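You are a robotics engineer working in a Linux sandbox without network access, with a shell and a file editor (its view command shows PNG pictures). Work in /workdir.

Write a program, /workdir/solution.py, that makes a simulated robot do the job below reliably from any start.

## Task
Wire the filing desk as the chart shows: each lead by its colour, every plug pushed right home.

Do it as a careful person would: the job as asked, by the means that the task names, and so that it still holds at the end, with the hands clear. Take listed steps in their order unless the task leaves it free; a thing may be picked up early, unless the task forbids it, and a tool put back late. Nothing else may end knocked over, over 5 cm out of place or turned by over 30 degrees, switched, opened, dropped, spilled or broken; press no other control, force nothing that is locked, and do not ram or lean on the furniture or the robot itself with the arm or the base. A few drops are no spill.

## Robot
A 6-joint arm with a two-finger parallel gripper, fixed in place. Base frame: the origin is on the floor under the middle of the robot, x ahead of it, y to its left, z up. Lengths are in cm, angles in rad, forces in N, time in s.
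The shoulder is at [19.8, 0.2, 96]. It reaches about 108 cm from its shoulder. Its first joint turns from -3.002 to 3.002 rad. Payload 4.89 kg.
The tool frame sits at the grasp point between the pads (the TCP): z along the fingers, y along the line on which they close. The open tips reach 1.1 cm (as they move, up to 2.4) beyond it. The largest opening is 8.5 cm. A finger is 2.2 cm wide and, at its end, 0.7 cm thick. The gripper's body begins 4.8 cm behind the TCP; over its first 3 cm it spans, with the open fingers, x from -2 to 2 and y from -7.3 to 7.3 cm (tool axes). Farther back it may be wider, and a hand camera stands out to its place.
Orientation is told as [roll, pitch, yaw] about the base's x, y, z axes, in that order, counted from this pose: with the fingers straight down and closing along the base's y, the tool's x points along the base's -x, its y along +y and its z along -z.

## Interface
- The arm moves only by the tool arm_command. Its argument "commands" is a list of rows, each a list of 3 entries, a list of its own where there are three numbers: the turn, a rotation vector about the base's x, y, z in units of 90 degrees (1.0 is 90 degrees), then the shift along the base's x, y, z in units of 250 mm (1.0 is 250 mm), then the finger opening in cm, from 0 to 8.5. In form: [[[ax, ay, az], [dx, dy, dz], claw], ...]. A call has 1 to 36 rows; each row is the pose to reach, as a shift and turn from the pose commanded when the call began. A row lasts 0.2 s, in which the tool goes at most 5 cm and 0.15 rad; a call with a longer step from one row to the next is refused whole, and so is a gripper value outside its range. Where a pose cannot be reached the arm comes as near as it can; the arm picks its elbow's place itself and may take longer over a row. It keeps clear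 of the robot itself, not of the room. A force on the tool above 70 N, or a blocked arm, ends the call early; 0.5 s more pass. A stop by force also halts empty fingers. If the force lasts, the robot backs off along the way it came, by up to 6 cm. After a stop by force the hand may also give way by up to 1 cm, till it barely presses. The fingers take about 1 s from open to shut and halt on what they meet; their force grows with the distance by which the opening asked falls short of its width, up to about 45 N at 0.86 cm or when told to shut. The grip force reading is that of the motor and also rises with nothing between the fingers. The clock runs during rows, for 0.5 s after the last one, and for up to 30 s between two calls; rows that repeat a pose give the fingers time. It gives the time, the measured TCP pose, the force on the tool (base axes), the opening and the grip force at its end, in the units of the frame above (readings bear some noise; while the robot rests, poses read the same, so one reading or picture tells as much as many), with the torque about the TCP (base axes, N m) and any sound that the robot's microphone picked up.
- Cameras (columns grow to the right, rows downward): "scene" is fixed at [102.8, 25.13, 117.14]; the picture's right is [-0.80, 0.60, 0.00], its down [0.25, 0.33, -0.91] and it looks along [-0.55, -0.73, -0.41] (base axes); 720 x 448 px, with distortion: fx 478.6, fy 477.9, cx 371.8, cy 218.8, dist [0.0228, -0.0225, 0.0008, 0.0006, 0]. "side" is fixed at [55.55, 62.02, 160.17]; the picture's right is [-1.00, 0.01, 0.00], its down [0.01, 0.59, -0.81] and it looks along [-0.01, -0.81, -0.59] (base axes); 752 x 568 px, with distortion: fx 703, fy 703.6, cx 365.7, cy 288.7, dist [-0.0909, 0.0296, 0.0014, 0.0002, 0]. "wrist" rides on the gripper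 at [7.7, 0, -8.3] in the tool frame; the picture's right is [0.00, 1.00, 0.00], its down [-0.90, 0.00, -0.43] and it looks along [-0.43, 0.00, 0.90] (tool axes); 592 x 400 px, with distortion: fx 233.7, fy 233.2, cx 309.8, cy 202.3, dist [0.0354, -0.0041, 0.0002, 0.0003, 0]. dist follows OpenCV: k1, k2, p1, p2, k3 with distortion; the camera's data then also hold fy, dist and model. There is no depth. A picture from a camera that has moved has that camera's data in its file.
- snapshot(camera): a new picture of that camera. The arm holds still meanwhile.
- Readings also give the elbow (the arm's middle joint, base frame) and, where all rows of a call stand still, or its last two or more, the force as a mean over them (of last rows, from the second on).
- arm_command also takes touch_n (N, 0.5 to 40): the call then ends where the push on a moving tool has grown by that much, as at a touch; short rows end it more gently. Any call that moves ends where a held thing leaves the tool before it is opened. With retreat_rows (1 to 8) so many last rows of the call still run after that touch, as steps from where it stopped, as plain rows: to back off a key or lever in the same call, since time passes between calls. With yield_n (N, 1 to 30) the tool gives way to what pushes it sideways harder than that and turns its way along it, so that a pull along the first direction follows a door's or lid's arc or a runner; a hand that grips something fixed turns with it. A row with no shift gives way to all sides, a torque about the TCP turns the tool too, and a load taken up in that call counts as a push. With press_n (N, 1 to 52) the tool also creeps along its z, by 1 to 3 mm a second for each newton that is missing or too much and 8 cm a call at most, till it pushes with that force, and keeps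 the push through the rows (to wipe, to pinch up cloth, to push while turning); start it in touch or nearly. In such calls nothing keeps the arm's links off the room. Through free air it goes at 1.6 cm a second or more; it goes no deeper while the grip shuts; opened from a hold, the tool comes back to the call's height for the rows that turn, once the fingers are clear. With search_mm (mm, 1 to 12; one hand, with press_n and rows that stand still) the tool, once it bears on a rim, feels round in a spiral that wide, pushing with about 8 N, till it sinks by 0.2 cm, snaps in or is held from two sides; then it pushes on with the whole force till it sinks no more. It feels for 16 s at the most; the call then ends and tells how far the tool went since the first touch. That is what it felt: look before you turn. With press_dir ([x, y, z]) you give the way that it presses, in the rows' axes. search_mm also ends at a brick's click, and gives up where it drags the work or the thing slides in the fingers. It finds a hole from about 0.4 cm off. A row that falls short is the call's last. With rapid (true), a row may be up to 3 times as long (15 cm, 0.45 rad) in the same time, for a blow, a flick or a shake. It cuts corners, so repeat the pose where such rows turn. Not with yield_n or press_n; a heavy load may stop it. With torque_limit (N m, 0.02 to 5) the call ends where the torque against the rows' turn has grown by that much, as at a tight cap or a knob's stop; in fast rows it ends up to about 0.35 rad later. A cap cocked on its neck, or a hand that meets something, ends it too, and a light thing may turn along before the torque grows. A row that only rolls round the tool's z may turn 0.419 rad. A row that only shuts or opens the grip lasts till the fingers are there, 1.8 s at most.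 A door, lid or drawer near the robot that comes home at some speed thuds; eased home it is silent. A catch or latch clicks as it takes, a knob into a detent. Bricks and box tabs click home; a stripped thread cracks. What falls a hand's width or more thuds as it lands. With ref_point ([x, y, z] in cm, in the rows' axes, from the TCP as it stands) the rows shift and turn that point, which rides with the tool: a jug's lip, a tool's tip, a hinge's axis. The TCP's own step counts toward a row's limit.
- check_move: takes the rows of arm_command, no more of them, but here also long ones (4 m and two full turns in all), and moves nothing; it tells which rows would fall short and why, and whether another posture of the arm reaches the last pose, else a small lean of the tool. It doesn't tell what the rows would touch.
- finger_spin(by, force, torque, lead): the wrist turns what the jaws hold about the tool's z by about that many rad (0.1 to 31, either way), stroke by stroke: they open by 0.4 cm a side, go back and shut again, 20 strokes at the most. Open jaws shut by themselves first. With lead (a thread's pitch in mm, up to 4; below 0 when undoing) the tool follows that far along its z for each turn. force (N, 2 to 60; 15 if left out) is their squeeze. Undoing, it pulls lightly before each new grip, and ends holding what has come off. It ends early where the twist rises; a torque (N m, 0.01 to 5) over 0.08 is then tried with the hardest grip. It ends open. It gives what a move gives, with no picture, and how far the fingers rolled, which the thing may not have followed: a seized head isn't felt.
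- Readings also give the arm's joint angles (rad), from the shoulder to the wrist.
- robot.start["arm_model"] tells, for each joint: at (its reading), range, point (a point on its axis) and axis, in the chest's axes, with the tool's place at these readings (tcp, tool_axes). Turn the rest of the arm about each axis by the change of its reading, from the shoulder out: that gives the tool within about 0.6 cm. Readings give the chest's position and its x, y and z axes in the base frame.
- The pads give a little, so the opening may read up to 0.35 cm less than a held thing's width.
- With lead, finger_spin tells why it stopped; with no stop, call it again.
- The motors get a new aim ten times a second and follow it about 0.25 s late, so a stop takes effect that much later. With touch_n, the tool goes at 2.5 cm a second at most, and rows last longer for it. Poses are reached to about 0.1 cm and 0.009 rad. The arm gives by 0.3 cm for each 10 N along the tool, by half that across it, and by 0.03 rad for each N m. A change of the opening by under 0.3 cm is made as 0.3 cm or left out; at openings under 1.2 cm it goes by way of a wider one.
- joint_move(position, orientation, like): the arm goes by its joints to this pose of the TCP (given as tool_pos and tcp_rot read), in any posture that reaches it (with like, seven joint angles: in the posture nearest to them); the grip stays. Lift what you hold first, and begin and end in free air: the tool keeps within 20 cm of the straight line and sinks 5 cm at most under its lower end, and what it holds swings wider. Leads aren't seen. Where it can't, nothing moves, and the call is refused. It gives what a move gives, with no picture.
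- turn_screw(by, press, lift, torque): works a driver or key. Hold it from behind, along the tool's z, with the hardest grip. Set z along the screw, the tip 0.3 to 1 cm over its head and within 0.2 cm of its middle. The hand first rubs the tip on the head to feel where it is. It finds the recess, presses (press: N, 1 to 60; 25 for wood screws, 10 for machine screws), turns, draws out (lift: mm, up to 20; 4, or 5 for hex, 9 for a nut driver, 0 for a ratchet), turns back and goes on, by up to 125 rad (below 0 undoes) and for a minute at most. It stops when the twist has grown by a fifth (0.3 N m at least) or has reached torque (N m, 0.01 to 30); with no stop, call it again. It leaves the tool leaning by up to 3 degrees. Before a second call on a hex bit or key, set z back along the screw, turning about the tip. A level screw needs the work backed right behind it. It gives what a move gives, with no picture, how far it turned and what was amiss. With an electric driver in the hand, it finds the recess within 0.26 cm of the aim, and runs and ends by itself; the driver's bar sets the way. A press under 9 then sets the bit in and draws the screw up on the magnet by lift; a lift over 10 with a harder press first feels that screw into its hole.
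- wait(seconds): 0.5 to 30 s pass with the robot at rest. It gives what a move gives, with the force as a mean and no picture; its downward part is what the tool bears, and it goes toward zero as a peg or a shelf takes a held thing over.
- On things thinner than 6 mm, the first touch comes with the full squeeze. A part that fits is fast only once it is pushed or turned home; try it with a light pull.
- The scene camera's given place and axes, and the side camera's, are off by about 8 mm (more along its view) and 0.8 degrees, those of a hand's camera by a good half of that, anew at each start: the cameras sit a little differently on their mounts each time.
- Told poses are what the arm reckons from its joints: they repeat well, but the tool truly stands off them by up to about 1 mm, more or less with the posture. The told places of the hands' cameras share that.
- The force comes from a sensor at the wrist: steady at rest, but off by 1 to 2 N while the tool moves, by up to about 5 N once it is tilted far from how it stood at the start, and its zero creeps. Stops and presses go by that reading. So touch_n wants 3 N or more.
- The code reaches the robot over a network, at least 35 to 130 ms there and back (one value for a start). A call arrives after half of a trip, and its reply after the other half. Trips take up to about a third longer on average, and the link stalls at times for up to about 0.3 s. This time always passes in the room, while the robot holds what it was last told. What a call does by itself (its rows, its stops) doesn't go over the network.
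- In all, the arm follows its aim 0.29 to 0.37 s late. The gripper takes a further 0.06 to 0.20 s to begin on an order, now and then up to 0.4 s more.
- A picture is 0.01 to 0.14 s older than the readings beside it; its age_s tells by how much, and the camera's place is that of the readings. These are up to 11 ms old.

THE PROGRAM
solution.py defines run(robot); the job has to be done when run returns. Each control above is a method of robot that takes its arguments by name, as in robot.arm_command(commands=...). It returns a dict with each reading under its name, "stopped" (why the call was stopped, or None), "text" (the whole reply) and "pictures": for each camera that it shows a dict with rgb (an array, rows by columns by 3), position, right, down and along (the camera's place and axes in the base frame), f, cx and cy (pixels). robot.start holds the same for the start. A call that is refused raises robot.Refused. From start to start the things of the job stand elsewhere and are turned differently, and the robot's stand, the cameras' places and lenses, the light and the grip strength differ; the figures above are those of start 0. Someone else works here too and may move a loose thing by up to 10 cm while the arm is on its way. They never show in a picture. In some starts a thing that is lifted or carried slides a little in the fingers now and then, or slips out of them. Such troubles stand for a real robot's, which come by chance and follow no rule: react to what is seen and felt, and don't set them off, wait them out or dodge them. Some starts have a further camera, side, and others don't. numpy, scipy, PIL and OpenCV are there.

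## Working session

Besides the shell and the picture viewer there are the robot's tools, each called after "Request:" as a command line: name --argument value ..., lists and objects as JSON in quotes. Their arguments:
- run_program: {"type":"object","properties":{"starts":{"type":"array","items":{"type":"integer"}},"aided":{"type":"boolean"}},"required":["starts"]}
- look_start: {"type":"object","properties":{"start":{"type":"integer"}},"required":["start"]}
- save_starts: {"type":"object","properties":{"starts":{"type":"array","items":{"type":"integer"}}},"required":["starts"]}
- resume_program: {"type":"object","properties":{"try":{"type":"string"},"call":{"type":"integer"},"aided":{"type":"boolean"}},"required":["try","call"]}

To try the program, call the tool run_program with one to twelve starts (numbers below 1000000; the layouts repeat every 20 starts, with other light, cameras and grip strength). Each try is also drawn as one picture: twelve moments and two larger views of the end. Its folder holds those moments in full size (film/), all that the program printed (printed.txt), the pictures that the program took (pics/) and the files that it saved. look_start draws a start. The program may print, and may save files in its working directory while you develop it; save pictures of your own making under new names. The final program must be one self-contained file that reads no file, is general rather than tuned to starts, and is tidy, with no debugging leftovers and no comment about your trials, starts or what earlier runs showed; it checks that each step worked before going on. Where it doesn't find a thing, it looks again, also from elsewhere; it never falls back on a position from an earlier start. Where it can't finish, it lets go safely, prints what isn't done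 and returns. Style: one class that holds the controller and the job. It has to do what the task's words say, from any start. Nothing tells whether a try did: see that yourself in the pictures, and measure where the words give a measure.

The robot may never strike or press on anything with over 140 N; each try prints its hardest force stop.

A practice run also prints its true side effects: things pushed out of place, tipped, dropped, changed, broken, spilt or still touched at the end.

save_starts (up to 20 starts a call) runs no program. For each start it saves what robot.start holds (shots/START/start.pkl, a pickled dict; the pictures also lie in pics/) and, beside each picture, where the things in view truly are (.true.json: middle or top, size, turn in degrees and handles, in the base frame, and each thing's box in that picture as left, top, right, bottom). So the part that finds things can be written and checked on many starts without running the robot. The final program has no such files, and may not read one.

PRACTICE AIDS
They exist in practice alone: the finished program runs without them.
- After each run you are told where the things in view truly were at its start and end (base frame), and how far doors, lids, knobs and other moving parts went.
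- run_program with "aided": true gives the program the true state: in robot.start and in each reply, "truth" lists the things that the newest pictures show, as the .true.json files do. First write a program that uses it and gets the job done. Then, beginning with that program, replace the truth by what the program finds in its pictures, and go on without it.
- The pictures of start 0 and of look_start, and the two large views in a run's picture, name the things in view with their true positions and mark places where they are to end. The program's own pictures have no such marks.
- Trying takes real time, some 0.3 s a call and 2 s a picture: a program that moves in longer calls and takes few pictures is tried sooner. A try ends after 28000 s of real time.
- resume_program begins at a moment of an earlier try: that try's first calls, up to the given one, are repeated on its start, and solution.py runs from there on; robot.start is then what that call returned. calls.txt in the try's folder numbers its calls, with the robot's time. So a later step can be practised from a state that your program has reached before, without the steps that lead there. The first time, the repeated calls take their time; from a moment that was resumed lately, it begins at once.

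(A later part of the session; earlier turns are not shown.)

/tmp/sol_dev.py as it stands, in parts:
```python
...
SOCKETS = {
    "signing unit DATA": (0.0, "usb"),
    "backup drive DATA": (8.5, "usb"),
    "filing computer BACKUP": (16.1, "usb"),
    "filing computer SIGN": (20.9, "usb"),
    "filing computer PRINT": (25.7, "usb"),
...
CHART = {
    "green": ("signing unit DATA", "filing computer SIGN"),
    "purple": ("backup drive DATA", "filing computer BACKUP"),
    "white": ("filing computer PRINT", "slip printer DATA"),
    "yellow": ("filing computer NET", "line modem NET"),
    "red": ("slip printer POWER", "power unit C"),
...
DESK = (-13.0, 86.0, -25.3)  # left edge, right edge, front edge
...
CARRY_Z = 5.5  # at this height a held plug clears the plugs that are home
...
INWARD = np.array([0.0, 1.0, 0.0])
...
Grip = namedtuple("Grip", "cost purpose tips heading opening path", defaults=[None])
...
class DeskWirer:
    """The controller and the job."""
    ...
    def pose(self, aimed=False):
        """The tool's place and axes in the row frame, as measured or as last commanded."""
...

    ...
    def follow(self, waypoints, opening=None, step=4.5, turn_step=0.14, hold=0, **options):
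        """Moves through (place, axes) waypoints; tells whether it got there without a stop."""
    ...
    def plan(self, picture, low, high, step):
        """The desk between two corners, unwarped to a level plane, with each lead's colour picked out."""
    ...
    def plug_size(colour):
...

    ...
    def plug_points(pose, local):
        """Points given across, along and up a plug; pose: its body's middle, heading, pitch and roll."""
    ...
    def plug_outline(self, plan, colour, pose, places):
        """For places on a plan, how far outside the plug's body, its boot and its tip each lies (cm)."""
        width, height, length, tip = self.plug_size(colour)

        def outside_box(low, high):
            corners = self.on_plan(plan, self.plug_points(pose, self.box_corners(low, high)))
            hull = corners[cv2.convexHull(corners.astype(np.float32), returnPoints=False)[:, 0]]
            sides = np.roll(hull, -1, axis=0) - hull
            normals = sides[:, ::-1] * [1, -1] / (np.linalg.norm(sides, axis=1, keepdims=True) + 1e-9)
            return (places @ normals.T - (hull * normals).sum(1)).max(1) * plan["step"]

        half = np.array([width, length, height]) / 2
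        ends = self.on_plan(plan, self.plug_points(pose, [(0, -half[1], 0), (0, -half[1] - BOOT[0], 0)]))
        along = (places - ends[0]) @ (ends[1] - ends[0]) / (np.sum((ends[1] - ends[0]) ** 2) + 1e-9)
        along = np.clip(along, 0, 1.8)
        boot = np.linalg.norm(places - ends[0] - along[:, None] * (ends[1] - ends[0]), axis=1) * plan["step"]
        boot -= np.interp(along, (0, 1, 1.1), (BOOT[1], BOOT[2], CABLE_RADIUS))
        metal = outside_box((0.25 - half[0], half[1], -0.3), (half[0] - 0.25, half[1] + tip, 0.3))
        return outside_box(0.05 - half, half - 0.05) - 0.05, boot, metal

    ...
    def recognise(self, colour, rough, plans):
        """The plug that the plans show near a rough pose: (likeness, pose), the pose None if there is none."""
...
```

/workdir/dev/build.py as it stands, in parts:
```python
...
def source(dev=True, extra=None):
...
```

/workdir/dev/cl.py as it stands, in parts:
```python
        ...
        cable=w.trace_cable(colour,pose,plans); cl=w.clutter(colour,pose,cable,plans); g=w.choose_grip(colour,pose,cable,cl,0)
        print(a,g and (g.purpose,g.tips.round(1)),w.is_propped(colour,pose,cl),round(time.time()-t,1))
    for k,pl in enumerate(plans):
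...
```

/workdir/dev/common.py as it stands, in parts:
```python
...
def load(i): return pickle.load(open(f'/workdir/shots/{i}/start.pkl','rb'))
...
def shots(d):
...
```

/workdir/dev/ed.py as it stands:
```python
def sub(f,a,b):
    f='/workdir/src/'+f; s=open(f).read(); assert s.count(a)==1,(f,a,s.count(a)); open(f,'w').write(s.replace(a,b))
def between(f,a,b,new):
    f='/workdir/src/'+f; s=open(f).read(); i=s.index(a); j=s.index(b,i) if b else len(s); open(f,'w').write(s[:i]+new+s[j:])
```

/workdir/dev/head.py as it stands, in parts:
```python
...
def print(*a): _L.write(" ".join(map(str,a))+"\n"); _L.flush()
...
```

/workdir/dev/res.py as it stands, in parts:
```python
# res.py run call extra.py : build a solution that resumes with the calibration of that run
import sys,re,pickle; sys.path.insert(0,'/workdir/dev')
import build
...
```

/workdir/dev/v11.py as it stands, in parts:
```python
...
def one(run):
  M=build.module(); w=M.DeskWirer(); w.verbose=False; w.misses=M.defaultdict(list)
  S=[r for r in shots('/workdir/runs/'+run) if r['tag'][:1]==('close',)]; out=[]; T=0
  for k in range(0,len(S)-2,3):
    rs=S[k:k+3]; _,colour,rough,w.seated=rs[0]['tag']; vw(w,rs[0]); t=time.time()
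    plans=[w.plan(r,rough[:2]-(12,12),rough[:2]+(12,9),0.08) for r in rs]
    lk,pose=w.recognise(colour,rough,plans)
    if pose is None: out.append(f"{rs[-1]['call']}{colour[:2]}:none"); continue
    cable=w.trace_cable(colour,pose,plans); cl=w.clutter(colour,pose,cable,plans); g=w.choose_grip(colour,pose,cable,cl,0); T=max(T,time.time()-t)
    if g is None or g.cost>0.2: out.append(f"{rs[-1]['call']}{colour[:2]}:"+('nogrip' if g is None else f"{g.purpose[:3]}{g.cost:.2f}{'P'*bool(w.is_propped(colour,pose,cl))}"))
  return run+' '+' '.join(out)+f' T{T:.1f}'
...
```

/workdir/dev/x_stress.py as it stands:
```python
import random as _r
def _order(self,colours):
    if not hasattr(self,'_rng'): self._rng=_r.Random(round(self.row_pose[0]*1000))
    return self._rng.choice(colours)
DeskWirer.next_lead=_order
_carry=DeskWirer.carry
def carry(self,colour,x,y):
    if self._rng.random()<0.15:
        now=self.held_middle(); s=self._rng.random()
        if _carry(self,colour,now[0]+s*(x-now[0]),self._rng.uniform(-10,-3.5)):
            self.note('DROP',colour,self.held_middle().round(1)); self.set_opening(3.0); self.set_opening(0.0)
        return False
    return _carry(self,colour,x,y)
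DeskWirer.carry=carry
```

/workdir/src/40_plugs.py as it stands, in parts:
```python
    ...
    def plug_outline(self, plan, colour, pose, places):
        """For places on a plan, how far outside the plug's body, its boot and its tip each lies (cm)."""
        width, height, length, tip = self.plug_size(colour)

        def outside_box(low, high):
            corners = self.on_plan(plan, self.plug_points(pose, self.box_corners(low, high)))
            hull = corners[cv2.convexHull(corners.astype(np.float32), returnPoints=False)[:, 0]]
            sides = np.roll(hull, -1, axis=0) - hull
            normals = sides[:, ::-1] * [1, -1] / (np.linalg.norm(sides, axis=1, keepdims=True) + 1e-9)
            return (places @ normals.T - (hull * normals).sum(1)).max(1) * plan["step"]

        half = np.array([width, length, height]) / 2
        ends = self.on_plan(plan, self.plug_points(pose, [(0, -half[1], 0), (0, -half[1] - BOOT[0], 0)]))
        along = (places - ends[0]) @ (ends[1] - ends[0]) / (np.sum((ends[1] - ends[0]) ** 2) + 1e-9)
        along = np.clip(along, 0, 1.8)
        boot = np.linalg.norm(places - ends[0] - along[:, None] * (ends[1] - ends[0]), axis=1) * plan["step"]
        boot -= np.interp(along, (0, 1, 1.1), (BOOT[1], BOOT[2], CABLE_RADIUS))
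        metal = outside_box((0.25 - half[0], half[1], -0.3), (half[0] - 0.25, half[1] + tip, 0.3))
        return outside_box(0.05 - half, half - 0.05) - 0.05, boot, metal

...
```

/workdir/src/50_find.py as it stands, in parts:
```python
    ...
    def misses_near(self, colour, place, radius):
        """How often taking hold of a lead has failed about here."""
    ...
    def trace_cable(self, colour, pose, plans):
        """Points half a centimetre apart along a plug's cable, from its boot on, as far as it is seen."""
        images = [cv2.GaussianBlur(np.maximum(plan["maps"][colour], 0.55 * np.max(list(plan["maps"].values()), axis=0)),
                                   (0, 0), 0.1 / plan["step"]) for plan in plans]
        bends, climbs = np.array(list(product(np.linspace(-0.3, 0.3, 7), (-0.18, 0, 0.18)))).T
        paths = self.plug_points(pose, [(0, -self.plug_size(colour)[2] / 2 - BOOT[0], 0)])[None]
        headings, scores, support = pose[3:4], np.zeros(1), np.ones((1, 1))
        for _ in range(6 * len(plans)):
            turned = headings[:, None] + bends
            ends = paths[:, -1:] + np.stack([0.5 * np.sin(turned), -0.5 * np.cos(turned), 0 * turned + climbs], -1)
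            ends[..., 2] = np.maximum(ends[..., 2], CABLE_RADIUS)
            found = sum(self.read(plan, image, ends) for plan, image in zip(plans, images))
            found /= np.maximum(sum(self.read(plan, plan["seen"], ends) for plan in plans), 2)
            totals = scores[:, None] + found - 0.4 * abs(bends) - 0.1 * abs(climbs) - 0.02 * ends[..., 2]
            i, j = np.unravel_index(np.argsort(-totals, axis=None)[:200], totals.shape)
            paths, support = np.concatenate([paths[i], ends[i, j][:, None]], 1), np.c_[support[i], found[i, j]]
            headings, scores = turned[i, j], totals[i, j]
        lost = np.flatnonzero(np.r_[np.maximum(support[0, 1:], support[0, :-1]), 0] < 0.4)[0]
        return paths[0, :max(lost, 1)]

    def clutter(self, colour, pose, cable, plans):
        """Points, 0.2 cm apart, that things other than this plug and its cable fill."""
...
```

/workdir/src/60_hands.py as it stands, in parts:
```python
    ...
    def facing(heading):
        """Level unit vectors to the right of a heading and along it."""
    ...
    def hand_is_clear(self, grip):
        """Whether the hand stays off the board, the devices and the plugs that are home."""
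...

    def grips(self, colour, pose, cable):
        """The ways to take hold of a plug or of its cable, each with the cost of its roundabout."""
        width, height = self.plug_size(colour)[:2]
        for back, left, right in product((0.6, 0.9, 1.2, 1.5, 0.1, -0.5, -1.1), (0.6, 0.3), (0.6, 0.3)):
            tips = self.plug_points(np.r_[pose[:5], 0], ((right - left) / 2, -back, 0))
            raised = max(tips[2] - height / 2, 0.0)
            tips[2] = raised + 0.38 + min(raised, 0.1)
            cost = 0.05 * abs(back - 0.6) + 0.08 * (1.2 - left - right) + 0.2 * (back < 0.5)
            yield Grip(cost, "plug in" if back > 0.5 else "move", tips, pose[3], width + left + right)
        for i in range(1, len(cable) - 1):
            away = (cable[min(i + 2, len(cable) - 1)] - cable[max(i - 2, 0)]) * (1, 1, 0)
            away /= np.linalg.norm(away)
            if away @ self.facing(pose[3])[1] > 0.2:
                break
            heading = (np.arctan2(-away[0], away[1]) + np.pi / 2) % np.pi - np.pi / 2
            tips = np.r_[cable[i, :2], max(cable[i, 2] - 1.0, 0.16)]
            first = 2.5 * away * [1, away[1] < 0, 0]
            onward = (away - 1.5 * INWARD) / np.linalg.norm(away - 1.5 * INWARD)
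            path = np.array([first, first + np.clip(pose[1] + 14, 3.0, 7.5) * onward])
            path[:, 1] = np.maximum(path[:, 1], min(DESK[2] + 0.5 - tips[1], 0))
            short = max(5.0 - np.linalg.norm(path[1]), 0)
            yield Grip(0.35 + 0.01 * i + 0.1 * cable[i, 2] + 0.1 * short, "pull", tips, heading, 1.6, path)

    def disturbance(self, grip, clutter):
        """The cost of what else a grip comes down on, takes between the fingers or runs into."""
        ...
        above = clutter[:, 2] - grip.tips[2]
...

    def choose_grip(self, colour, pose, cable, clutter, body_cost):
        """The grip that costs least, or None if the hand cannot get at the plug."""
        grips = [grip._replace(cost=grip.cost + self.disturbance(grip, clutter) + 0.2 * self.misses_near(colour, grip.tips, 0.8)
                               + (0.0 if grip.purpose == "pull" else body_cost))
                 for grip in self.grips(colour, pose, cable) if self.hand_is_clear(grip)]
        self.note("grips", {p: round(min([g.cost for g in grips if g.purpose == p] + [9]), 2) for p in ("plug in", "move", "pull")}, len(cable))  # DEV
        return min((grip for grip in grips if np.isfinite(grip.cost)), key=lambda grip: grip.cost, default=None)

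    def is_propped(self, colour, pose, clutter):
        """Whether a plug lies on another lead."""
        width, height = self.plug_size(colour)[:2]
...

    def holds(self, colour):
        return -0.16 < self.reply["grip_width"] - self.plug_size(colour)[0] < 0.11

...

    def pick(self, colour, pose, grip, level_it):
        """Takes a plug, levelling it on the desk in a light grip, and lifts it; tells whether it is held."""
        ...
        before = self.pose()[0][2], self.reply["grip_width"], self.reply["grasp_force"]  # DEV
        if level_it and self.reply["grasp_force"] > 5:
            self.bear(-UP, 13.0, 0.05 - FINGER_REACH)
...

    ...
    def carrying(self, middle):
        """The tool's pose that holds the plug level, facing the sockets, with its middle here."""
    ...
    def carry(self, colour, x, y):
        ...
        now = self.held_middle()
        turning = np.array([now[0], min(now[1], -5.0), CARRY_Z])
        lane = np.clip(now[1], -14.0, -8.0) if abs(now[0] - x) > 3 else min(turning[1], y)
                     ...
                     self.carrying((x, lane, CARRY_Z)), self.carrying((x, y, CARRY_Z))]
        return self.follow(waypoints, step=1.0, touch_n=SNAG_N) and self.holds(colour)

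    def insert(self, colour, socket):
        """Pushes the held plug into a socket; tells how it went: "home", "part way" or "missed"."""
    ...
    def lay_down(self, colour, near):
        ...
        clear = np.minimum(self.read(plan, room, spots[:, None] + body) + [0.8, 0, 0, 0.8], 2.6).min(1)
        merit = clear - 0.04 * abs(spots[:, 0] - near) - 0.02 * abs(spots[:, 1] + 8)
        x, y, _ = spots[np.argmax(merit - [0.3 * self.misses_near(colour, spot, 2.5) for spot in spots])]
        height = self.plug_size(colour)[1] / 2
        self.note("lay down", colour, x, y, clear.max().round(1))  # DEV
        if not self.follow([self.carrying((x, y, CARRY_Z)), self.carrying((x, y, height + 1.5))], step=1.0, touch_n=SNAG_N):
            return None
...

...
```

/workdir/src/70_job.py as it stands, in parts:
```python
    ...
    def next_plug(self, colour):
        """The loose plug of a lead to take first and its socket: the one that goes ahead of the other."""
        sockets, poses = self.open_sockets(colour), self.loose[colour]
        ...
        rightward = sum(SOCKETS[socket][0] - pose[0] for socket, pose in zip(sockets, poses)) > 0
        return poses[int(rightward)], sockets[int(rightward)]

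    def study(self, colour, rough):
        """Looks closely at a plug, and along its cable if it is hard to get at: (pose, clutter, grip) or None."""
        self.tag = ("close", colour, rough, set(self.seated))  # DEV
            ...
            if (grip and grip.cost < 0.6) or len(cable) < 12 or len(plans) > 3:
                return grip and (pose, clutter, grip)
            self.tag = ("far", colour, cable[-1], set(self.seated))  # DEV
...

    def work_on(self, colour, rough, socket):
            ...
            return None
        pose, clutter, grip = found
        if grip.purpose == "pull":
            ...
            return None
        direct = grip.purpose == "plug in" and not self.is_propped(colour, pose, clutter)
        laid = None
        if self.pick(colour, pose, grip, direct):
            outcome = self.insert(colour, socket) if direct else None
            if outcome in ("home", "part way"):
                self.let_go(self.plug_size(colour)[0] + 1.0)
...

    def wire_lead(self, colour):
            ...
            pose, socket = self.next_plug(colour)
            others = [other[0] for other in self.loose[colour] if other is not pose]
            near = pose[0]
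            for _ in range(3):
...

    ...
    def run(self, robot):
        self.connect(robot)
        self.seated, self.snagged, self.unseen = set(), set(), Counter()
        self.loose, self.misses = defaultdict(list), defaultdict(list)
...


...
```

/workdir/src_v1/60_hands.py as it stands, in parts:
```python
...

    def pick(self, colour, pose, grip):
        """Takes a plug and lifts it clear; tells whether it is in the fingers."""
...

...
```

View /workdir/view/a.jpg

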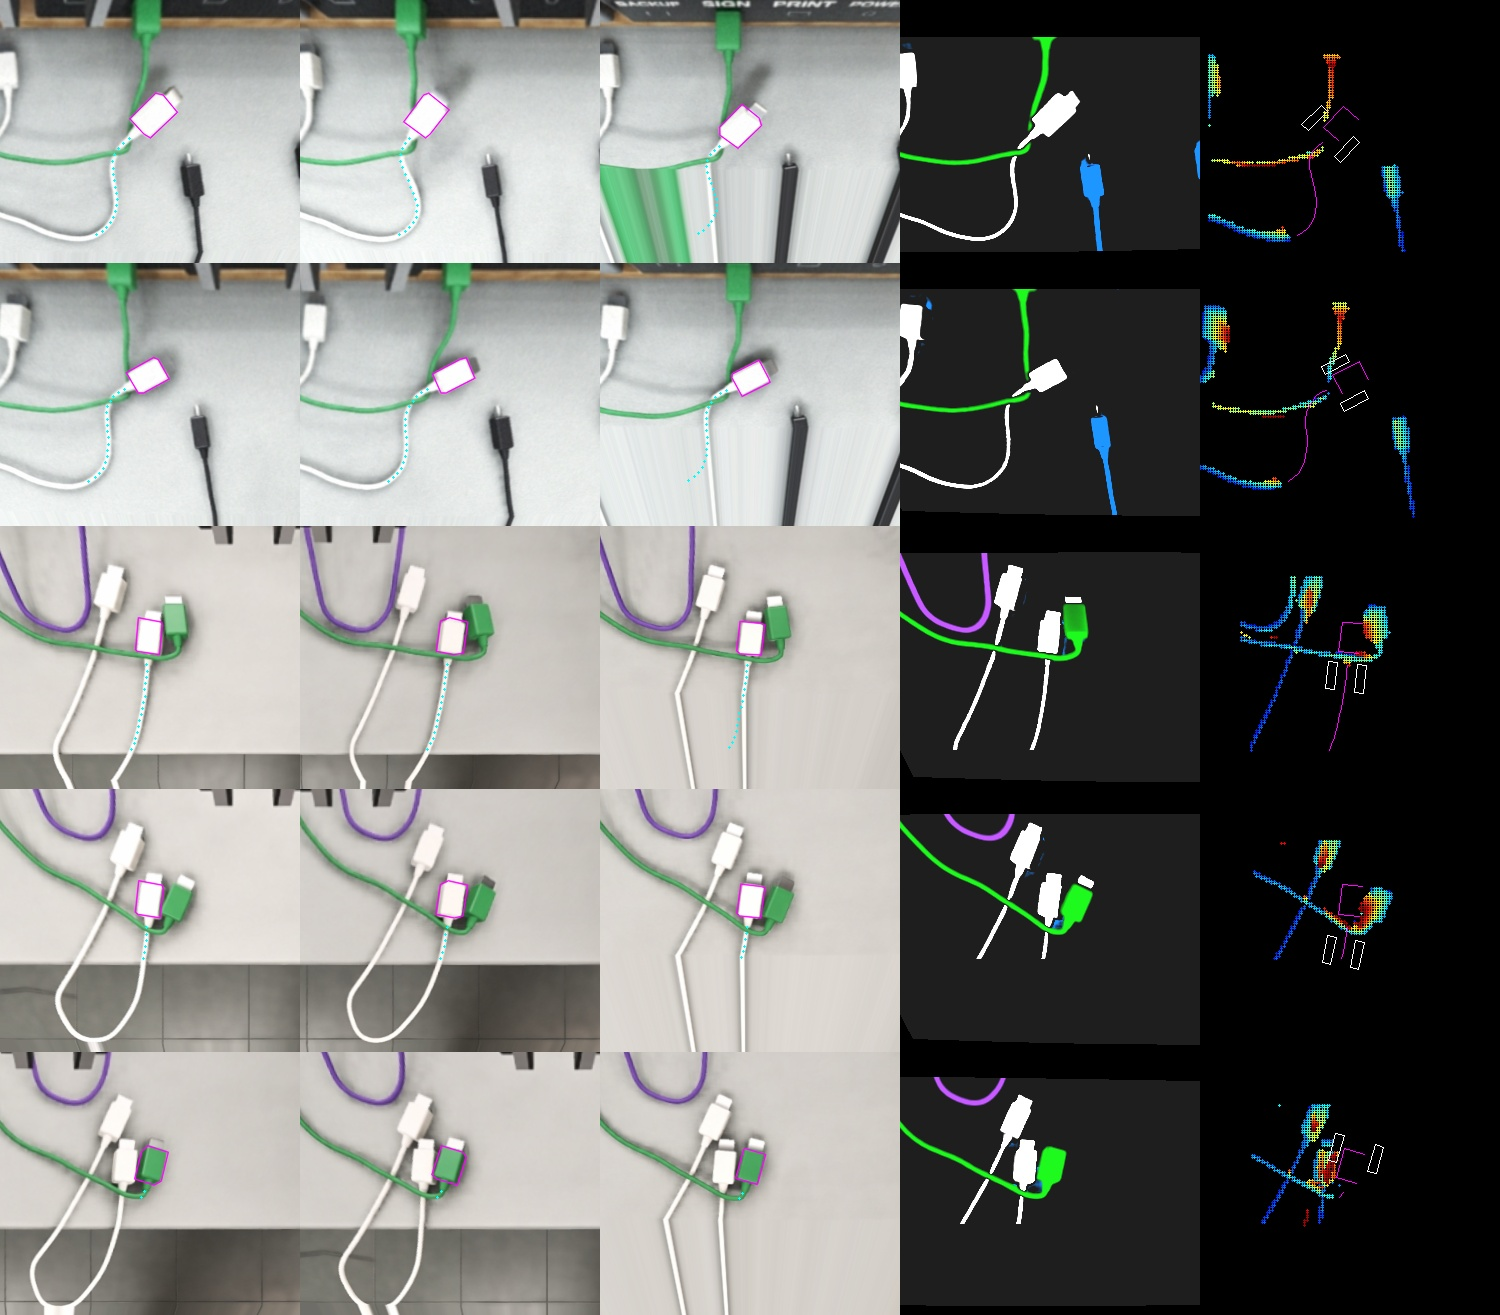

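```bash
cd /workdir && python3 - <<'EOF'
import sys; sys.path.insert(0,'/workdir/dev')
from ed import *
between('60_hands.py','''    def grips(''','''    def disturbance(''','''    def body_grips(self, colour, pose, clutter):
        """The ways to take a plug by its body, each with the cost of its roundabout."""
        width, height = self.plug_size(colour)[:2]
        across, along = self.facing(pose[3]) @ (clutter - pose[:3]).T
        beneath = (abs(across) < width / 2 + 0.7) & (abs(along) < 2.2) & (clutter[:, 2] < pose[2])
        propped = pose[2] > height / 2 + (0.2 if beneath.sum() > 10 else 0.8)
        for back, left, right in product((0.6, 0.9, 1.2, 1.5, 0.1, -0.5, -1.1), (0.6, 0.3), (0.6, 0.3)):
            direct = back > 0.5 and not propped
            tips = self.plug_points(np.r_[pose[:5], 0], ((right - left) / 2, -back, 0))
            raised = max(tips[2] - height / 2, 0.0)
            tips[2] = 0.38 + (raised + min(raised, 0.1) if direct else max(raised - 0.9, 0.0))
            cost = 0.05 * abs(back - 0.6) + 0.08 * (1.2 - left - right) + (0.0 if direct else 0.2)
            yield Grip(cost, "plug in" if direct else "move", tips, pose[3], width + left + right)

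    def cable_grips(self, pose, cable, clutter):
        """The ways to draw a plug to a clearer place by its cable, each with the cost of its roundabout."""
        for i, side in product(range(1, len(cable) - 1), (0, -1, 1)):
            away = (cable[min(i + 2, len(cable) - 1)] - cable[max(i - 2, 0)]) * (1, 1, 0)
            away /= np.linalg.norm(away)
            heading = (np.arctan2(-away[0], away[1]) + np.pi / 2) % np.pi - np.pi / 2
            tips = np.r_[cable[i, :2], max(cable[i, 2] - 1.0, 0.16)]
            onward = (away - 1.5 * INWARD) / np.linalg.norm(away - 1.5 * INWARD) * np.clip(pose[1] + 14, 3.0, 7.5)
            if side:
                onward = np.array([5.0 * side, np.clip(-13 - pose[1], -2, 4), 0])
            path = np.cumsum([2.5 * away * [1, away[1] < 0, 0], onward], axis=0)
            path[:, 1] = np.maximum(path[:, 1], min(DESK[2] + 1.0 - tips[1], 0))
            end = (pose[:3] + path[1])[:2]
            crowd = np.count_nonzero(np.linalg.norm(clutter[:, :2] - end, axis=1) < 2.2)
            astray = np.linalg.norm(end - np.clip(end, (-5, -17), (77, -10))) + max(5 - np.linalg.norm(path[1]), 0)
            cost = 0.35 + 0.01 * i + 0.1 * cable[i, 2] + 0.05 * abs(side) + 0.04 * astray + min(crowd / 2000, 0.2)
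            yield Grip(cost, "pull", tips, heading, 1.6, path)

''')
between('60_hands.py','''    def choose_grip(''','''    def holds(''','''    def choose_grip(self, colour, pose, cable, clutter, body_cost):
        """The grip that costs least, or None if the hand cannot get at the plug."""
        grips = [grip._replace(cost=grip.cost + body_cost) for grip in self.body_grips(colour, pose, clutter)]
        grips += self.cable_grips(pose, cable, clutter)
        grips = [grip._replace(cost=grip.cost + self.disturbance(grip, clutter) + 0.2 * self.misses_near(colour, grip.tips, 0.8))
                 for grip in grips if np.isfinite(grip.cost) and self.hand_is_clear(grip)]
        self.note("grips", {p: round(min([g.cost for g in grips if g.purpose == p] + [9]), 2) for p in ("plug in", "move", "pull")}, len(cable))  # DEV
        return min(grips, key=lambda grip: grip.cost, default=None)

''')
sub('60_hands.py','''    def pick(self, colour, pose, grip, level_it):''','''    def pick(self, colour, pose, grip):''')
sub('60_hands.py','''if level_it and self.reply''','''if grip.purpose == "plug in" and self.reply''')
between('60_hands.py','''        turning = np.array([now[0]''','''        return self.follow(waypoints, step=1.0''','''        lifted = np.array([now[0], min(now[1], -5.0), CARRY_Z])
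        lane = np.clip(now[1], -14.0, -8.0) if abs(now[0] - x) > 3 else min(lifted[1], y)
        turned = now[0] + np.clip(x - now[0], -6.0, 6.0), min(lane, lifted[1] + 3), CARRY_Z
        waypoints = [(self.pose()[0] + lifted - now, None), self.carrying(turned),
                     self.carrying((x, max(lane, -8.0), CARRY_Z)), self.carrying((x, y, CARRY_Z))]
''')
sub('60_hands.py','''        merit = clear - 0.04 * abs(spots[:, 0] - near) - 0.02 * abs(spots[:, 1] + 8)
''','''        merit = clear - 0.04 * abs(spots[:, 0] - near) - 0.02 * abs(spots[:, 1] + 8)
        for anchor in (SOCKETS[socket][0] for socket in CHART[colour] if socket in self.seated):
            slack = max(abs(near - anchor) + 3, 18.0)
            merit -= 0.3 * np.maximum(np.hypot(spots[:, 0] - anchor, spots[:, 1]) - slack, 0)
''')
sub('50_find.py','''np.array(list(product(np.linspace(-0.3, 0.3, 7), (-0.18, 0, 0.18)))).T''','''np.array(list(product((-0.6, *np.linspace(-0.3, 0.3, 7), 0.6), (-0.18, 0, 0.18)))).T''')
sub('70_job.py','''(pose, clutter, grip) or None."""''','''(pose, grip) or None."""''')
sub('70_job.py','''return grip and (pose, clutter, grip)''','''return grip and (pose, grip)''')
sub('70_job.py','''        pose, clutter, grip = found''','''        pose, grip = found''')
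sub('70_job.py','''        direct = grip.purpose == "plug in" and not self.is_propped(colour, pose, clutter)
        laid = None
        if self.pick(colour, pose, grip, direct):
            outcome = self.insert(colour, socket) if direct else None
''','''        laid = None
        if self.pick(colour, pose, grip):
            outcome = self.insert(colour, socket) if grip.purpose == "plug in" else None
''')
sub('70_job.py','''        """The loose plug of a lead to take first and its socket: the one that goes ahead of the other."""''','''        """The loose plug to take and its socket: the one that goes ahead of the other, unless that keeps failing."""''')
sub('70_job.py','''        return poses[int(rightward)], sockets[int(rightward)]''','''        first = (rightward + self.goes[colour] // 3) % 2
        return poses[first], sockets[first]''')
sub('70_job.py','''            others = [other[0] for other in self.loose[colour] if other is not pose]
''','''            self.goes[colour] += 1
            others = [other[0] for other in self.loose[colour] if other is not pose]
''')
sub('70_job.py','''self.seated, self.snagged, self.unseen = set(), set(), Counter()''','''self.seated, self.snagged, self.unseen, self.goes = set(), set(), Counter(), Counter()''')
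EOF
sed -i "s/,w.is_propped(colour,pose,cl)//" dev/cl.py; sed -i "s/{'P'\*bool(w.is_propped(colour,pose,cl))}/{'' if g.path is None else g.path[1,:2].round().astype(int)}/" dev/v11.py
python3 dev/v11.py $(cd runs; ls -d 017* 018* 019*)
```

```text
017_start103  T0.8
017_start105 197bl:pul0.46[  1 -10] T0.9
017_start106 368pu:mov0.46 426ye:pul0.44[ 1 -6] T1.0
017_start107 375ye:pul0.43[-1 -6] T0.8
017_start108 145re:mov0.34 304gr:pul0.46[-6 -1] 353bl:pul1.04[ 6 -4] 367bl:pul1.38[ 6 -4] 389bl:mov0.26 T1.0
017_start109 216ye:pul0.41[  0 -10] T1.0
017_start110 113ye:mov0.35 131ye:mov0.42 149ye:pul0.42[ 2 -9] 345wh:mov0.22 363wh:mov0.21 394wh:mov0.25 402wh:mov0.28 410wh:mov0.25 516gr:pul0.49[ 5 -1] 676wh:mov0.24 694wh:mov0.26 712wh:mov0.28 733wh:pul1.78[  0 -10] 751wh:mov1.04 816wh:nogrip 843wh:mov0.25 T1.0
017_start111 316pu:pul0.45[-1 -5] 338pu:pul0.45[-5 -3] 429ye:pul0.46[ 0 -7] T0.9
018_start112 116ye:pul0.46[ 0 -8] T0.9
018_start113 116bl:pul0.41[  1 -10] 340pu:pul0.40[  2 -10] 418ye:pul0.93[  0 -10] 466ye:pul2.05[-3 -9] 481ye:pul2.31[-4 -9] 496ye:pul2.13[-4 -9] 591ye:pul2.18[-4 -9] 606ye:plu1.36 630ye:mov0.30 T0.9
018_start114 73gr:plu0.23 380wh:pul0.44[ 4 -9] T0.8
018_start115  T0.7
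018_start116 74re:mov0.26 408ye:pul0.51[ -3 -10] T0.8
018_start117  T1.1
018_start118 317pu:pul0.43[  0 -10] 396ye:pul0.45[ 1 -5] T0.9
018_start119  T0.8
018_start120  T0.9
018_start121 212bl:pul0.46[  2 -10] 387gr:mov0.36 T0.9
018_start122 404pu:plu0.45 T0.7
018_start124 289gr:mov0.26 405ye:pul0.48[-1 -7] 420ye:mov0.23 471ye:pul0.50[-2 -8] T0.8
019_start128 118re:pul0.40[-1 -6] 163re:pul0.65[ 4 -7] 184re:mov0.79 205re:pul0.51[ 2 -5] 326bl:mov0.32 376bl:plu0.30 388bl:plu0.52 672gr:pul0.47[-6 -1] T0.9
019_start130 211gr:pul0.53[ 5 -1] 277gr:pul0.82[ 3 -3] 297gr:mov0.31 481re:nogrip 499re:pul0.45[ 4 -5] 601bl:pul0.44[ 5 -6] 646wh:pul0.51[-1 -7] 660wh:pul0.53[5 0] 674wh:pul0.66[-6  2] 688wh:pul0.62[-5  2] 702wh:pul0.78[-5  2] 732gr:pul0.60[3 4] 744gr:pul0.61[3 4] 756gr:pul0.61[3 4] 778gr:pul0.60[3 4] 800gr:pul0.61[3 4] 849wh:pul0.55[5 2] 863wh:pul1.01[-5  2] 877wh:mov1.21 937wh:pul0.49[7 3] T0.9
019_start133 114bl:pul0.41[  1 -10] 417pu:pul0.40[  2 -10] 504ye:pul1.07[  0 -10] 558ye:pul2.50[-3 -9] 578ye:pul0.46[-2 -5] T0.9
019_start134 135wh:pul0.51[-2 -9] 150wh:mov0.38 164wh:mov0.34 437re:pul0.49[  0 -10] 497re:pul0.46[ 4 -4] 511re:pul0.41[ 4 -4] 559bl:mov0.29 714wh:pul0.46[-1 -9] T0.8
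019_start141 184wh:plu0.30 517re:mov0.85 538re:pul0.64[ 0 -9] 552re:plu0.28 573re:mov0.59 594re:mov0.23 665re:mov1.49 694re:mov1.59 715re:pul0.91[-3 -3] 735re:pul0.55[ 4 -4] T0.8
019_start144 276ye:pul0.49[ 2 -9] 398re:pul0.45[ 4 -5] 476gr:mov0.51 531bl:pul0.49[  0 -10] T0.9
```

```bash
cd /workdir && cat > dev/tab.py <<'EOF'
import re,glob,numpy as np
H={'green':.55,'purple':.55,'white':.55,'yellow':.65,'red':.6,'black':.6,'orange':.6}
rows=[]
for f in sorted(glob.glob('runs/01[6-9]*/log.txt')+glob.glob('runs/0[2-9]*/log.txt')):
    cur=None
    for l in open(f):
        l=l.replace('np.float64','')
        m=re.search(r'c(\d+) close (\w+) (\S+) \[([^\]]*)\]',l)
        if m: cur=dict(run=f[5:17],call=m[1],c=m[2],p=np.array(m[4].split(),float),push=[],press=None); rows.append(cur)
        elif cur and ' pressed ' in l: cur['press']=re.sub(r' +',' ',l.split('pressed')[1].strip())
        elif cur and ' push ' in l: cur['push'].append(l.split()[-1][0])
        elif cur and ' shove ' in l: cur['push'].append('s')
        elif 'PLUG' in l: cur=None
n=0
for r in rows:
    if not r['push']: continue
    up=r['p'][2]-H[r['c']]; n+=1
    if up>0.22 or abs(r['p'][4])>0.09 or len(r['push'])>2: print(r['run'],r['call'],r['c'],round(up,2),r['p'][4:],''.join(r['push']),r['press'])
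print(n)
EOF
python3 dev/tab.py
```

```text
016_start0/l 208 white 0.32 [ 0.12 -0.14] T [ 3.19 1.68 17.5 ] [ 3.19 12.5 ] 3.19 0.2
016_start2/l 44 red -0.01 [ 0.   -0.01] FFFFF [ 2.71 1.19 18.6 ] [ 2.71 15.2 ] 2.71 0.8
016_start2/l 291 white 0.28 [ 0.11 -0.2 ] T [ 3.08 1.68 19.7 ] [ 3.06 14.7 ] 3.07 0.4
016_start4/l 169 white 0.23 [ 0.05 -0.22] T [ 3.1 1.67 16.8 ] [ 3.1 12.7] 3.1 1.2
016_start4/l 196 white 0.25 [ 0.1  -0.04] T [ 3.13 1.67 16.9 ] [ 3.12 13.6 ] 3.13 0.6
017_start103 178 white 0.3 [0.05 0.32] T [ 3.18 1.68 20.3 ] [ 3.17 13.9 ] 3.18 1.1
017_start103 210 white 0.43 [ 0.16 -0.16] T [ 3.18 1.68 19.5 ] [ 3.18 13.9 ] 3.18 0.3
017_start105 277 white 0.27 [ 0.08 -0.18] T [ 3.11 1.68 16.3 ] [ 3.11 13.7 ] 3.11 1.7
017_start105 310 white 0.32 [ 0.14 -0.19] T [ 3.13 1.72 16.8 ] [ 3.12 13.5 ] 3.12 1.4
017_start106 190 white 0.26 [ 0.09 -0.18] T [ 3.09 1.68 17.9 ] [ 3.08 13.9 ] 3.09 0.2
017_start106 222 white 0.3 [ 0.12 -0.14] T [ 3.1 1.68 15.9 ] [ 3.1 12.5] 3.1 -0.4
017_start107 210 white 0.17 [ 0.1  -0.03] T [ 2.95 1.73 17.5 ] [ 2.95 13.1 ] 2.95 0.1
017_start108 235 white 0.22 [ 0.1  -0.07] T [ 3. 1.72 18.4 ] [ 3. 13.1] 3.0 0.2
017_start109 268 white 0.23 [ 0.08 -0.17] T [ 3.11 1.71 20.1 ] [ 3.1 13.7] 3.11 1.3
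017_start110 363 white 0.26 [ 0.04 -0.27] T [ 3.13 1.68 19.6 ] [ 3.12 15.4 ] 3.13 0.7
017_start111 176 white 0.28 [ 0.06 -0.23] T [ 3.16 1.68 20.2 ] [ 3.16 13.3 ] 3.16 1.2
017_start111 207 white 0.15 [ 0.1  -0.02] T [ 2.98 1.73 20.5 ] [ 2.98 13.2 ] 2.98 0.2
018_start113 234 white 0.24 [ 0.1  -0.02] T [ 3.06 1.68 19.8 ] [ 3.06 14. ] 3.06 1.1
018_start114 73 green -0.05 [-0.   -0.01] FFFFT [ 2.76 1.89 16.8 ] [ 2.74 13.8 ] 2.75 1.4
018_start115 287 white 0.28 [ 0.08 -0.04] T [ 3.11 1.73 19.5 ] [ 3.11 13.4 ] 3.11 1.1
018_start116 199 white 0.29 [0.09 0.2 ] T [ 3.1 1.71 17.9 ] [ 3.09 13. ] 3.1 0.8
018_start118 179 white 0.23 [ 0.07 -0.09] T [ 3.06 1.68 17.6 ] [ 3.06 16.5 ] 3.06 0.9
018_start118 212 white 0.3 [ 0.13 -0.1 ] T [ 3.15 1.72 17.7 ] [ 3.15 14.1 ] 3.15 0.3
018_start119 207 white 0.31 [ 0.12 -0.01] T [ 3.08 1.66 16.7 ] [ 3.07 13. ] 3.08 -0.3
018_start120 213 white 0.29 [ 0.12 -0.04] T [ 3.15 1.68 16.8 ] [ 3.14 13.3 ] 3.15 0.2
018_start122 200 white 0.25 [0.02 0.24] T [ 3.15 1.67 15.5 ] [ 3.14 13.3 ] 3.15 1.2
018_start122 231 white 0.25 [ 0.13 -0.03] T [ 3.07 1.67 17.9 ] [ 3.07 13.8 ] 3.07 0.3
018_start124 217 white 0.36 [ 0.15 -0.16] T [ 3.16 1.68 16.8 ] [ 3.15 14. ] 3.16 1.4
019_start130 535 red 0.17 [-0.14  0.02] T [ 3.11 1.2 17.5 ] [ 2.71 12.8 ] 2.72 0.6
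019_start130 902 white 0.43 [-0.24  0.11] T [ 3.46 1.72 16.3 ] [ 2.77 14.5 ] 2.78 1.1
019_start133 216 white 0.26 [0.04 0.29] T [ 3.11 1.72 17.6 ] [ 3.11 12.5 ] 3.11 0.3
019_start134 196 white 0.48 [-0.26  0.06] FFFFF [ 3.49 1.69 19.3 ] [ 3.4 12.6] 3.4 0.6
019_start134 734 white 0.28 [0.1  0.04] T [ 3.1 1.69 18.4 ] [ 3.1 13.2] 3.1 1.2
019_start134 765 white 0.39 [-0.24  0.02] Fs [ 3.44 1.69 18.7 ] [ 3.28 12.9 ] 3.29 1.5
019_start141 238 white 0.32 [0.14 0.  ] T [ 3.06 1.68 17.8 ] [ 3.06 13.9 ] 3.06 1.8
019_start141 773 red 0.14 [-0.11 -0.04] T [ 3.15 1.29 16.8 ] [ 2.84 13.8 ] 2.84 3.4
019_start144 494 green 0.17 [-0.11 -0.06] T [ 3.09 1.68 17.1 ] [ 2.81 13.2 ] 2.82 0.1
422
```

```bash
cd /workdir && cat > dev/w2.py <<'EOF'
import sys,re,glob; sys.path.insert(0,'dev')
import build; from common import *
from multiprocessing import Pool
def one(d):
    out=[]
    flat={}
    cur=None
    for l in open(d+'/log.txt'):
        m=re.search(r'c(\d+) close white \S+ \[([^\]]*)\]',l)
        if m: cur=int(m[1]); P=np.array(m[2].split(),float)
        elif ' close ' in l: cur=None
        elif cur and ' pressed ' in l:
            v=re.findall(r'[-\d.]+',l.split('pressed')[1]); 
            if abs(float(v[0])-float(v[3]))<0.03: flat[cur]=[P,None]
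        elif cur in flat and ' push ' in l and flat[cur][1] is None: flat[cur][1]=float(re.search(r'\[([^\]]*)\]',l)[1].split()[1])
    S=[r for r in shots(d) if r['tag'][:2]==('close','white')]
    for name,rep in VAR.items():
        src=build.source(True)
        for a,b in rep: assert a in src,a; src=src.replace(a,b)
        import types; M=types.ModuleType('m'); exec(src,M.__dict__); w=M.DeskWirer(); w.verbose=False
        for i in range(0,len(S)-2,3):
            rs=S[i:i+3]; _,colour,rough,w.seated=rs[0]['tag']; vw(w,rs[0])
            if rs[-1]['call'] not in flat: continue
            plans=[w.plan(r,rough[:2]-(12,12),rough[:2]+(12,9),0.08) for r in rs]
            lk,pose=w.recognise(colour,rough,plans); P,dy=flat[rs[-1]['call']]
            r,f=w.facing(P[3]); 
            out.append((name,lk,pose[2]-0.55,pose[4],pose[5],(pose[:3]-P[:3])@r,(np.nan if dy is None else dy)+(pose[:3]-P[:3])@f,pose[3]-P[3]))
    return out
A='outside_box(0.05 - half, half - 0.05) - 0.05'
VAR={'base':[]}
for k in (0.5,0.0,-0.5): VAR[f'k{k}']=[(A,f'outside_box((0.05 - half)*(1,1,{k}), half - 0.05) - 0.05')]
D=sorted(glob.glob('/workdir/runs/01[78]*'))
with Pool(2) as p: R=sum(p.map(one,D),[])
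np.set_printoptions(precision=2,suppress=True)
for n in VAR:
    v=np.array([r[1:] for r in R if r[0]==n]); print(n,len(v),'mean',np.nanmean(v,0),'sd',np.nanstd(v,0),'max up',v[:,1].max().round(2))
EOF
python3 dev/w2.py
```

```text
base 41 mean [ 0.64  0.24  0.07 -0.03  0.    0.08 -0.  ] sd [0.03 0.06 0.04 0.16 0.   0.06 0.  ] max up 0.43
k0.5 41 mean [ 0.66  0.17  0.03 -0.03 -0.    0.08 -0.  ] sd [0.02 0.06 0.03 0.16 0.01 0.06 0.01] max up 0.32
k0.0 41 mean [ 0.67  0.09  0.   -0.   -0.    0.08 -0.  ] sd [0.02 0.06 0.02 0.1  0.02 0.06 0.01] max up 0.21
k-0.5 41 mean [ 0.67  0.02 -0.   -0.01 -0.    0.08  0.  ] sd [0.01 0.03 0.01 0.04 0.02 0.06 0.01] max up 0.11
```

```bash
cd /workdir && python3 dev/reg.py /tmp/r1.pkl white; python3 - <<'EOF'
import sys; sys.path.insert(0,'/workdir/dev')
from ed import *
sub('40_plugs.py','''        return outside_box(0.05 - half, half - 0.05) - 0.05, boot, metal''','''        low = 0.05 - half
        if colour == "white":
            low[2] = half[2] / 2  # its shaded sides are as grey as the desk
        return outside_box(low, half - 0.05) - 0.05, boot, metal''')
sub('60_hands.py','''(raised + min(raised, 0.1) if direct else max(raised - 0.9, 0.0))''','''max(raised - (0.1 if direct else 0.9), 0.0)''')
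EOF
python3 dev/reg.py /tmp/r2.pkl white; python3 - <<'EOF'
import pickle
a=pickle.load(open('/tmp/r1.pkl','rb')); b=pickle.load(open('/tmp/r2.pkl','rb'))
for k in b:
    if b[k][1][2]>0.7 or b[k][0]<0.55: print(k[0][4:],k[1],a[k][0],b[k][0],a[k][1][2:],b[k][1][2:])
EOF
python3 dev/v11.py 017_start110 018_start114 019_start134 019_start130
```

```text
start110 402 0.69 0.63 [ 0.85 -0.8  -0.18 -0.02] [ 0.74 -0.81 -0.14  0.04]
start110 410 0.69 0.62 [ 0.85 -0.79 -0.19  0.03] [ 0.74 -0.81 -0.15  0.03]
start110 676 0.68 0.63 [ 0.88 -0.81 -0.17  0.  ] [ 0.75 -0.82 -0.14  0.06]
start110 694 0.69 0.63 [ 0.85 -0.8  -0.17 -0.  ] [ 0.73 -0.82 -0.14  0.03]
start110 733 0.27 0.26 [ 0.44  0.01 -0.   -0.01] [ 0.42  0.01 -0.   -0.  ]
start110 751 0.29 0.35 [ 0.78  2.28 -0.17  0.05] [ 1.13  2.41 -0.01  1.12]
start110 816 0.25 0.31 [ 1.93 -2.77  0.03  0.18] [ 2.6  -2.8   0.33 -0.92]
start110 843 0.68 0.62 [ 0.79 -0.83 -0.19  0.01] [ 0.71 -0.85 -0.14  0.  ]
start130 902 0.66 0.62 [ 0.98 -0.16 -0.24  0.11] [ 0.83 -0.16 -0.27  0.  ]
start134 135 0.64 0.67 [ 3.09 -0.78  0.24  0.36] [ 2.79 -0.76  0.12  0.12]
start134 150 0.69 0.67 [ 1.76 -0.98  0.14  0.22] [ 1.46 -0.97  0.04  0.03]
start134 164 0.67 0.67 [ 1.11 -1.1   0.08  0.17] [ 0.84 -1.09 -0.04  0.08]
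start134 196 0.63 0.65 [ 1.03 -0.49 -0.26  0.06] [ 0.91 -0.52 -0.26 -0.07]
start134 714 0.66 0.63 [0.96 0.62 0.12 0.06] [0.72 0.65 0.   0.23]
start134 765 0.67 0.67 [ 0.94 -0.98 -0.24  0.02] [ 0.86 -1.   -0.21 -0.08]
017_start110 113ye:mov0.35 131ye:mov0.42 149ye:pul0.42[ 2 -9] 516gr:pul0.49[ 5 -1] 733wh:pul1.78[  0 -10] 751wh:mov0.83 816wh:mov0.26 T0.9
018_start114 73gr:plu0.23 380wh:pul0.43[ 4 -9] T0.8
019_start134 135wh:pul0.50[-2 -9] 150wh:mov0.40 164wh:mov0.36 178wh:plu0.25 437re:pul0.49[  0 -10] 497re:pul0.46[ 4 -4] 511re:pul0.41[ 4 -4] 559bl:mov0.29 714wh:pul0.47[-1 -9] T0.7
019_start130 211gr:pul0.53[ 5 -1] 277gr:pul0.82[ 3 -3] 297gr:mov0.31 481re:nogrip 499re:pul0.45[ 4 -5] 601bl:pul0.44[ 5 -6] 646wh:pul0.51[-1 -6] 660wh:pul0.54[5 0] 674wh:pul0.67[-6  2] 688wh:pul0.65[-5  2] 702wh:pul0.75[-5  2] 732gr:pul0.60[3 4] 744gr:pul0.61[3 4] 756gr:pul0.61[3 4] 778gr:pul0.60[3 4] 800gr:pul0.61[3 4] 849wh:pul0.55[5 2] 863wh:pul0.89[-5  2] 877wh:mov1.20 937wh:pul0.49[7 3] T0.7
```

```bash
cd /workdir && cat dev/x_stress.py > dev/x_stress2.py && cat >> dev/x_stress2.py <<'EOF'
_ins=DeskWirer.insert; _bear=DeskWirer.bear; _sh=DeskWirer.shove_home; _done=set(); _failed=set()
def ins(self,colour,socket):
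    k=SOCKETS[socket][1]; self._short=0.62*(not _done and self._rng.random()<0.4)
    r=_ins(self,colour,socket)
    if self._short and r=='part way': _done.add(socket); self.note('STUCK',socket)
    self._short=0
    return r
def bear(self,d,f,limit): return _bear(self,d,f,limit-getattr(self,'_short',0))
def sh(self,colour,socket):
    if socket in _done and socket not in _failed: _failed.add(socket); return False
    return _sh(self,colour,socket)
DeskWirer.insert=ins; DeskWirer.bear=bear; DeskWirer.shove_home=sh
EOF
python3 dev/build.py dev/x_stress2.py; python3 -c "import solution"
```

```text
(no output)
```

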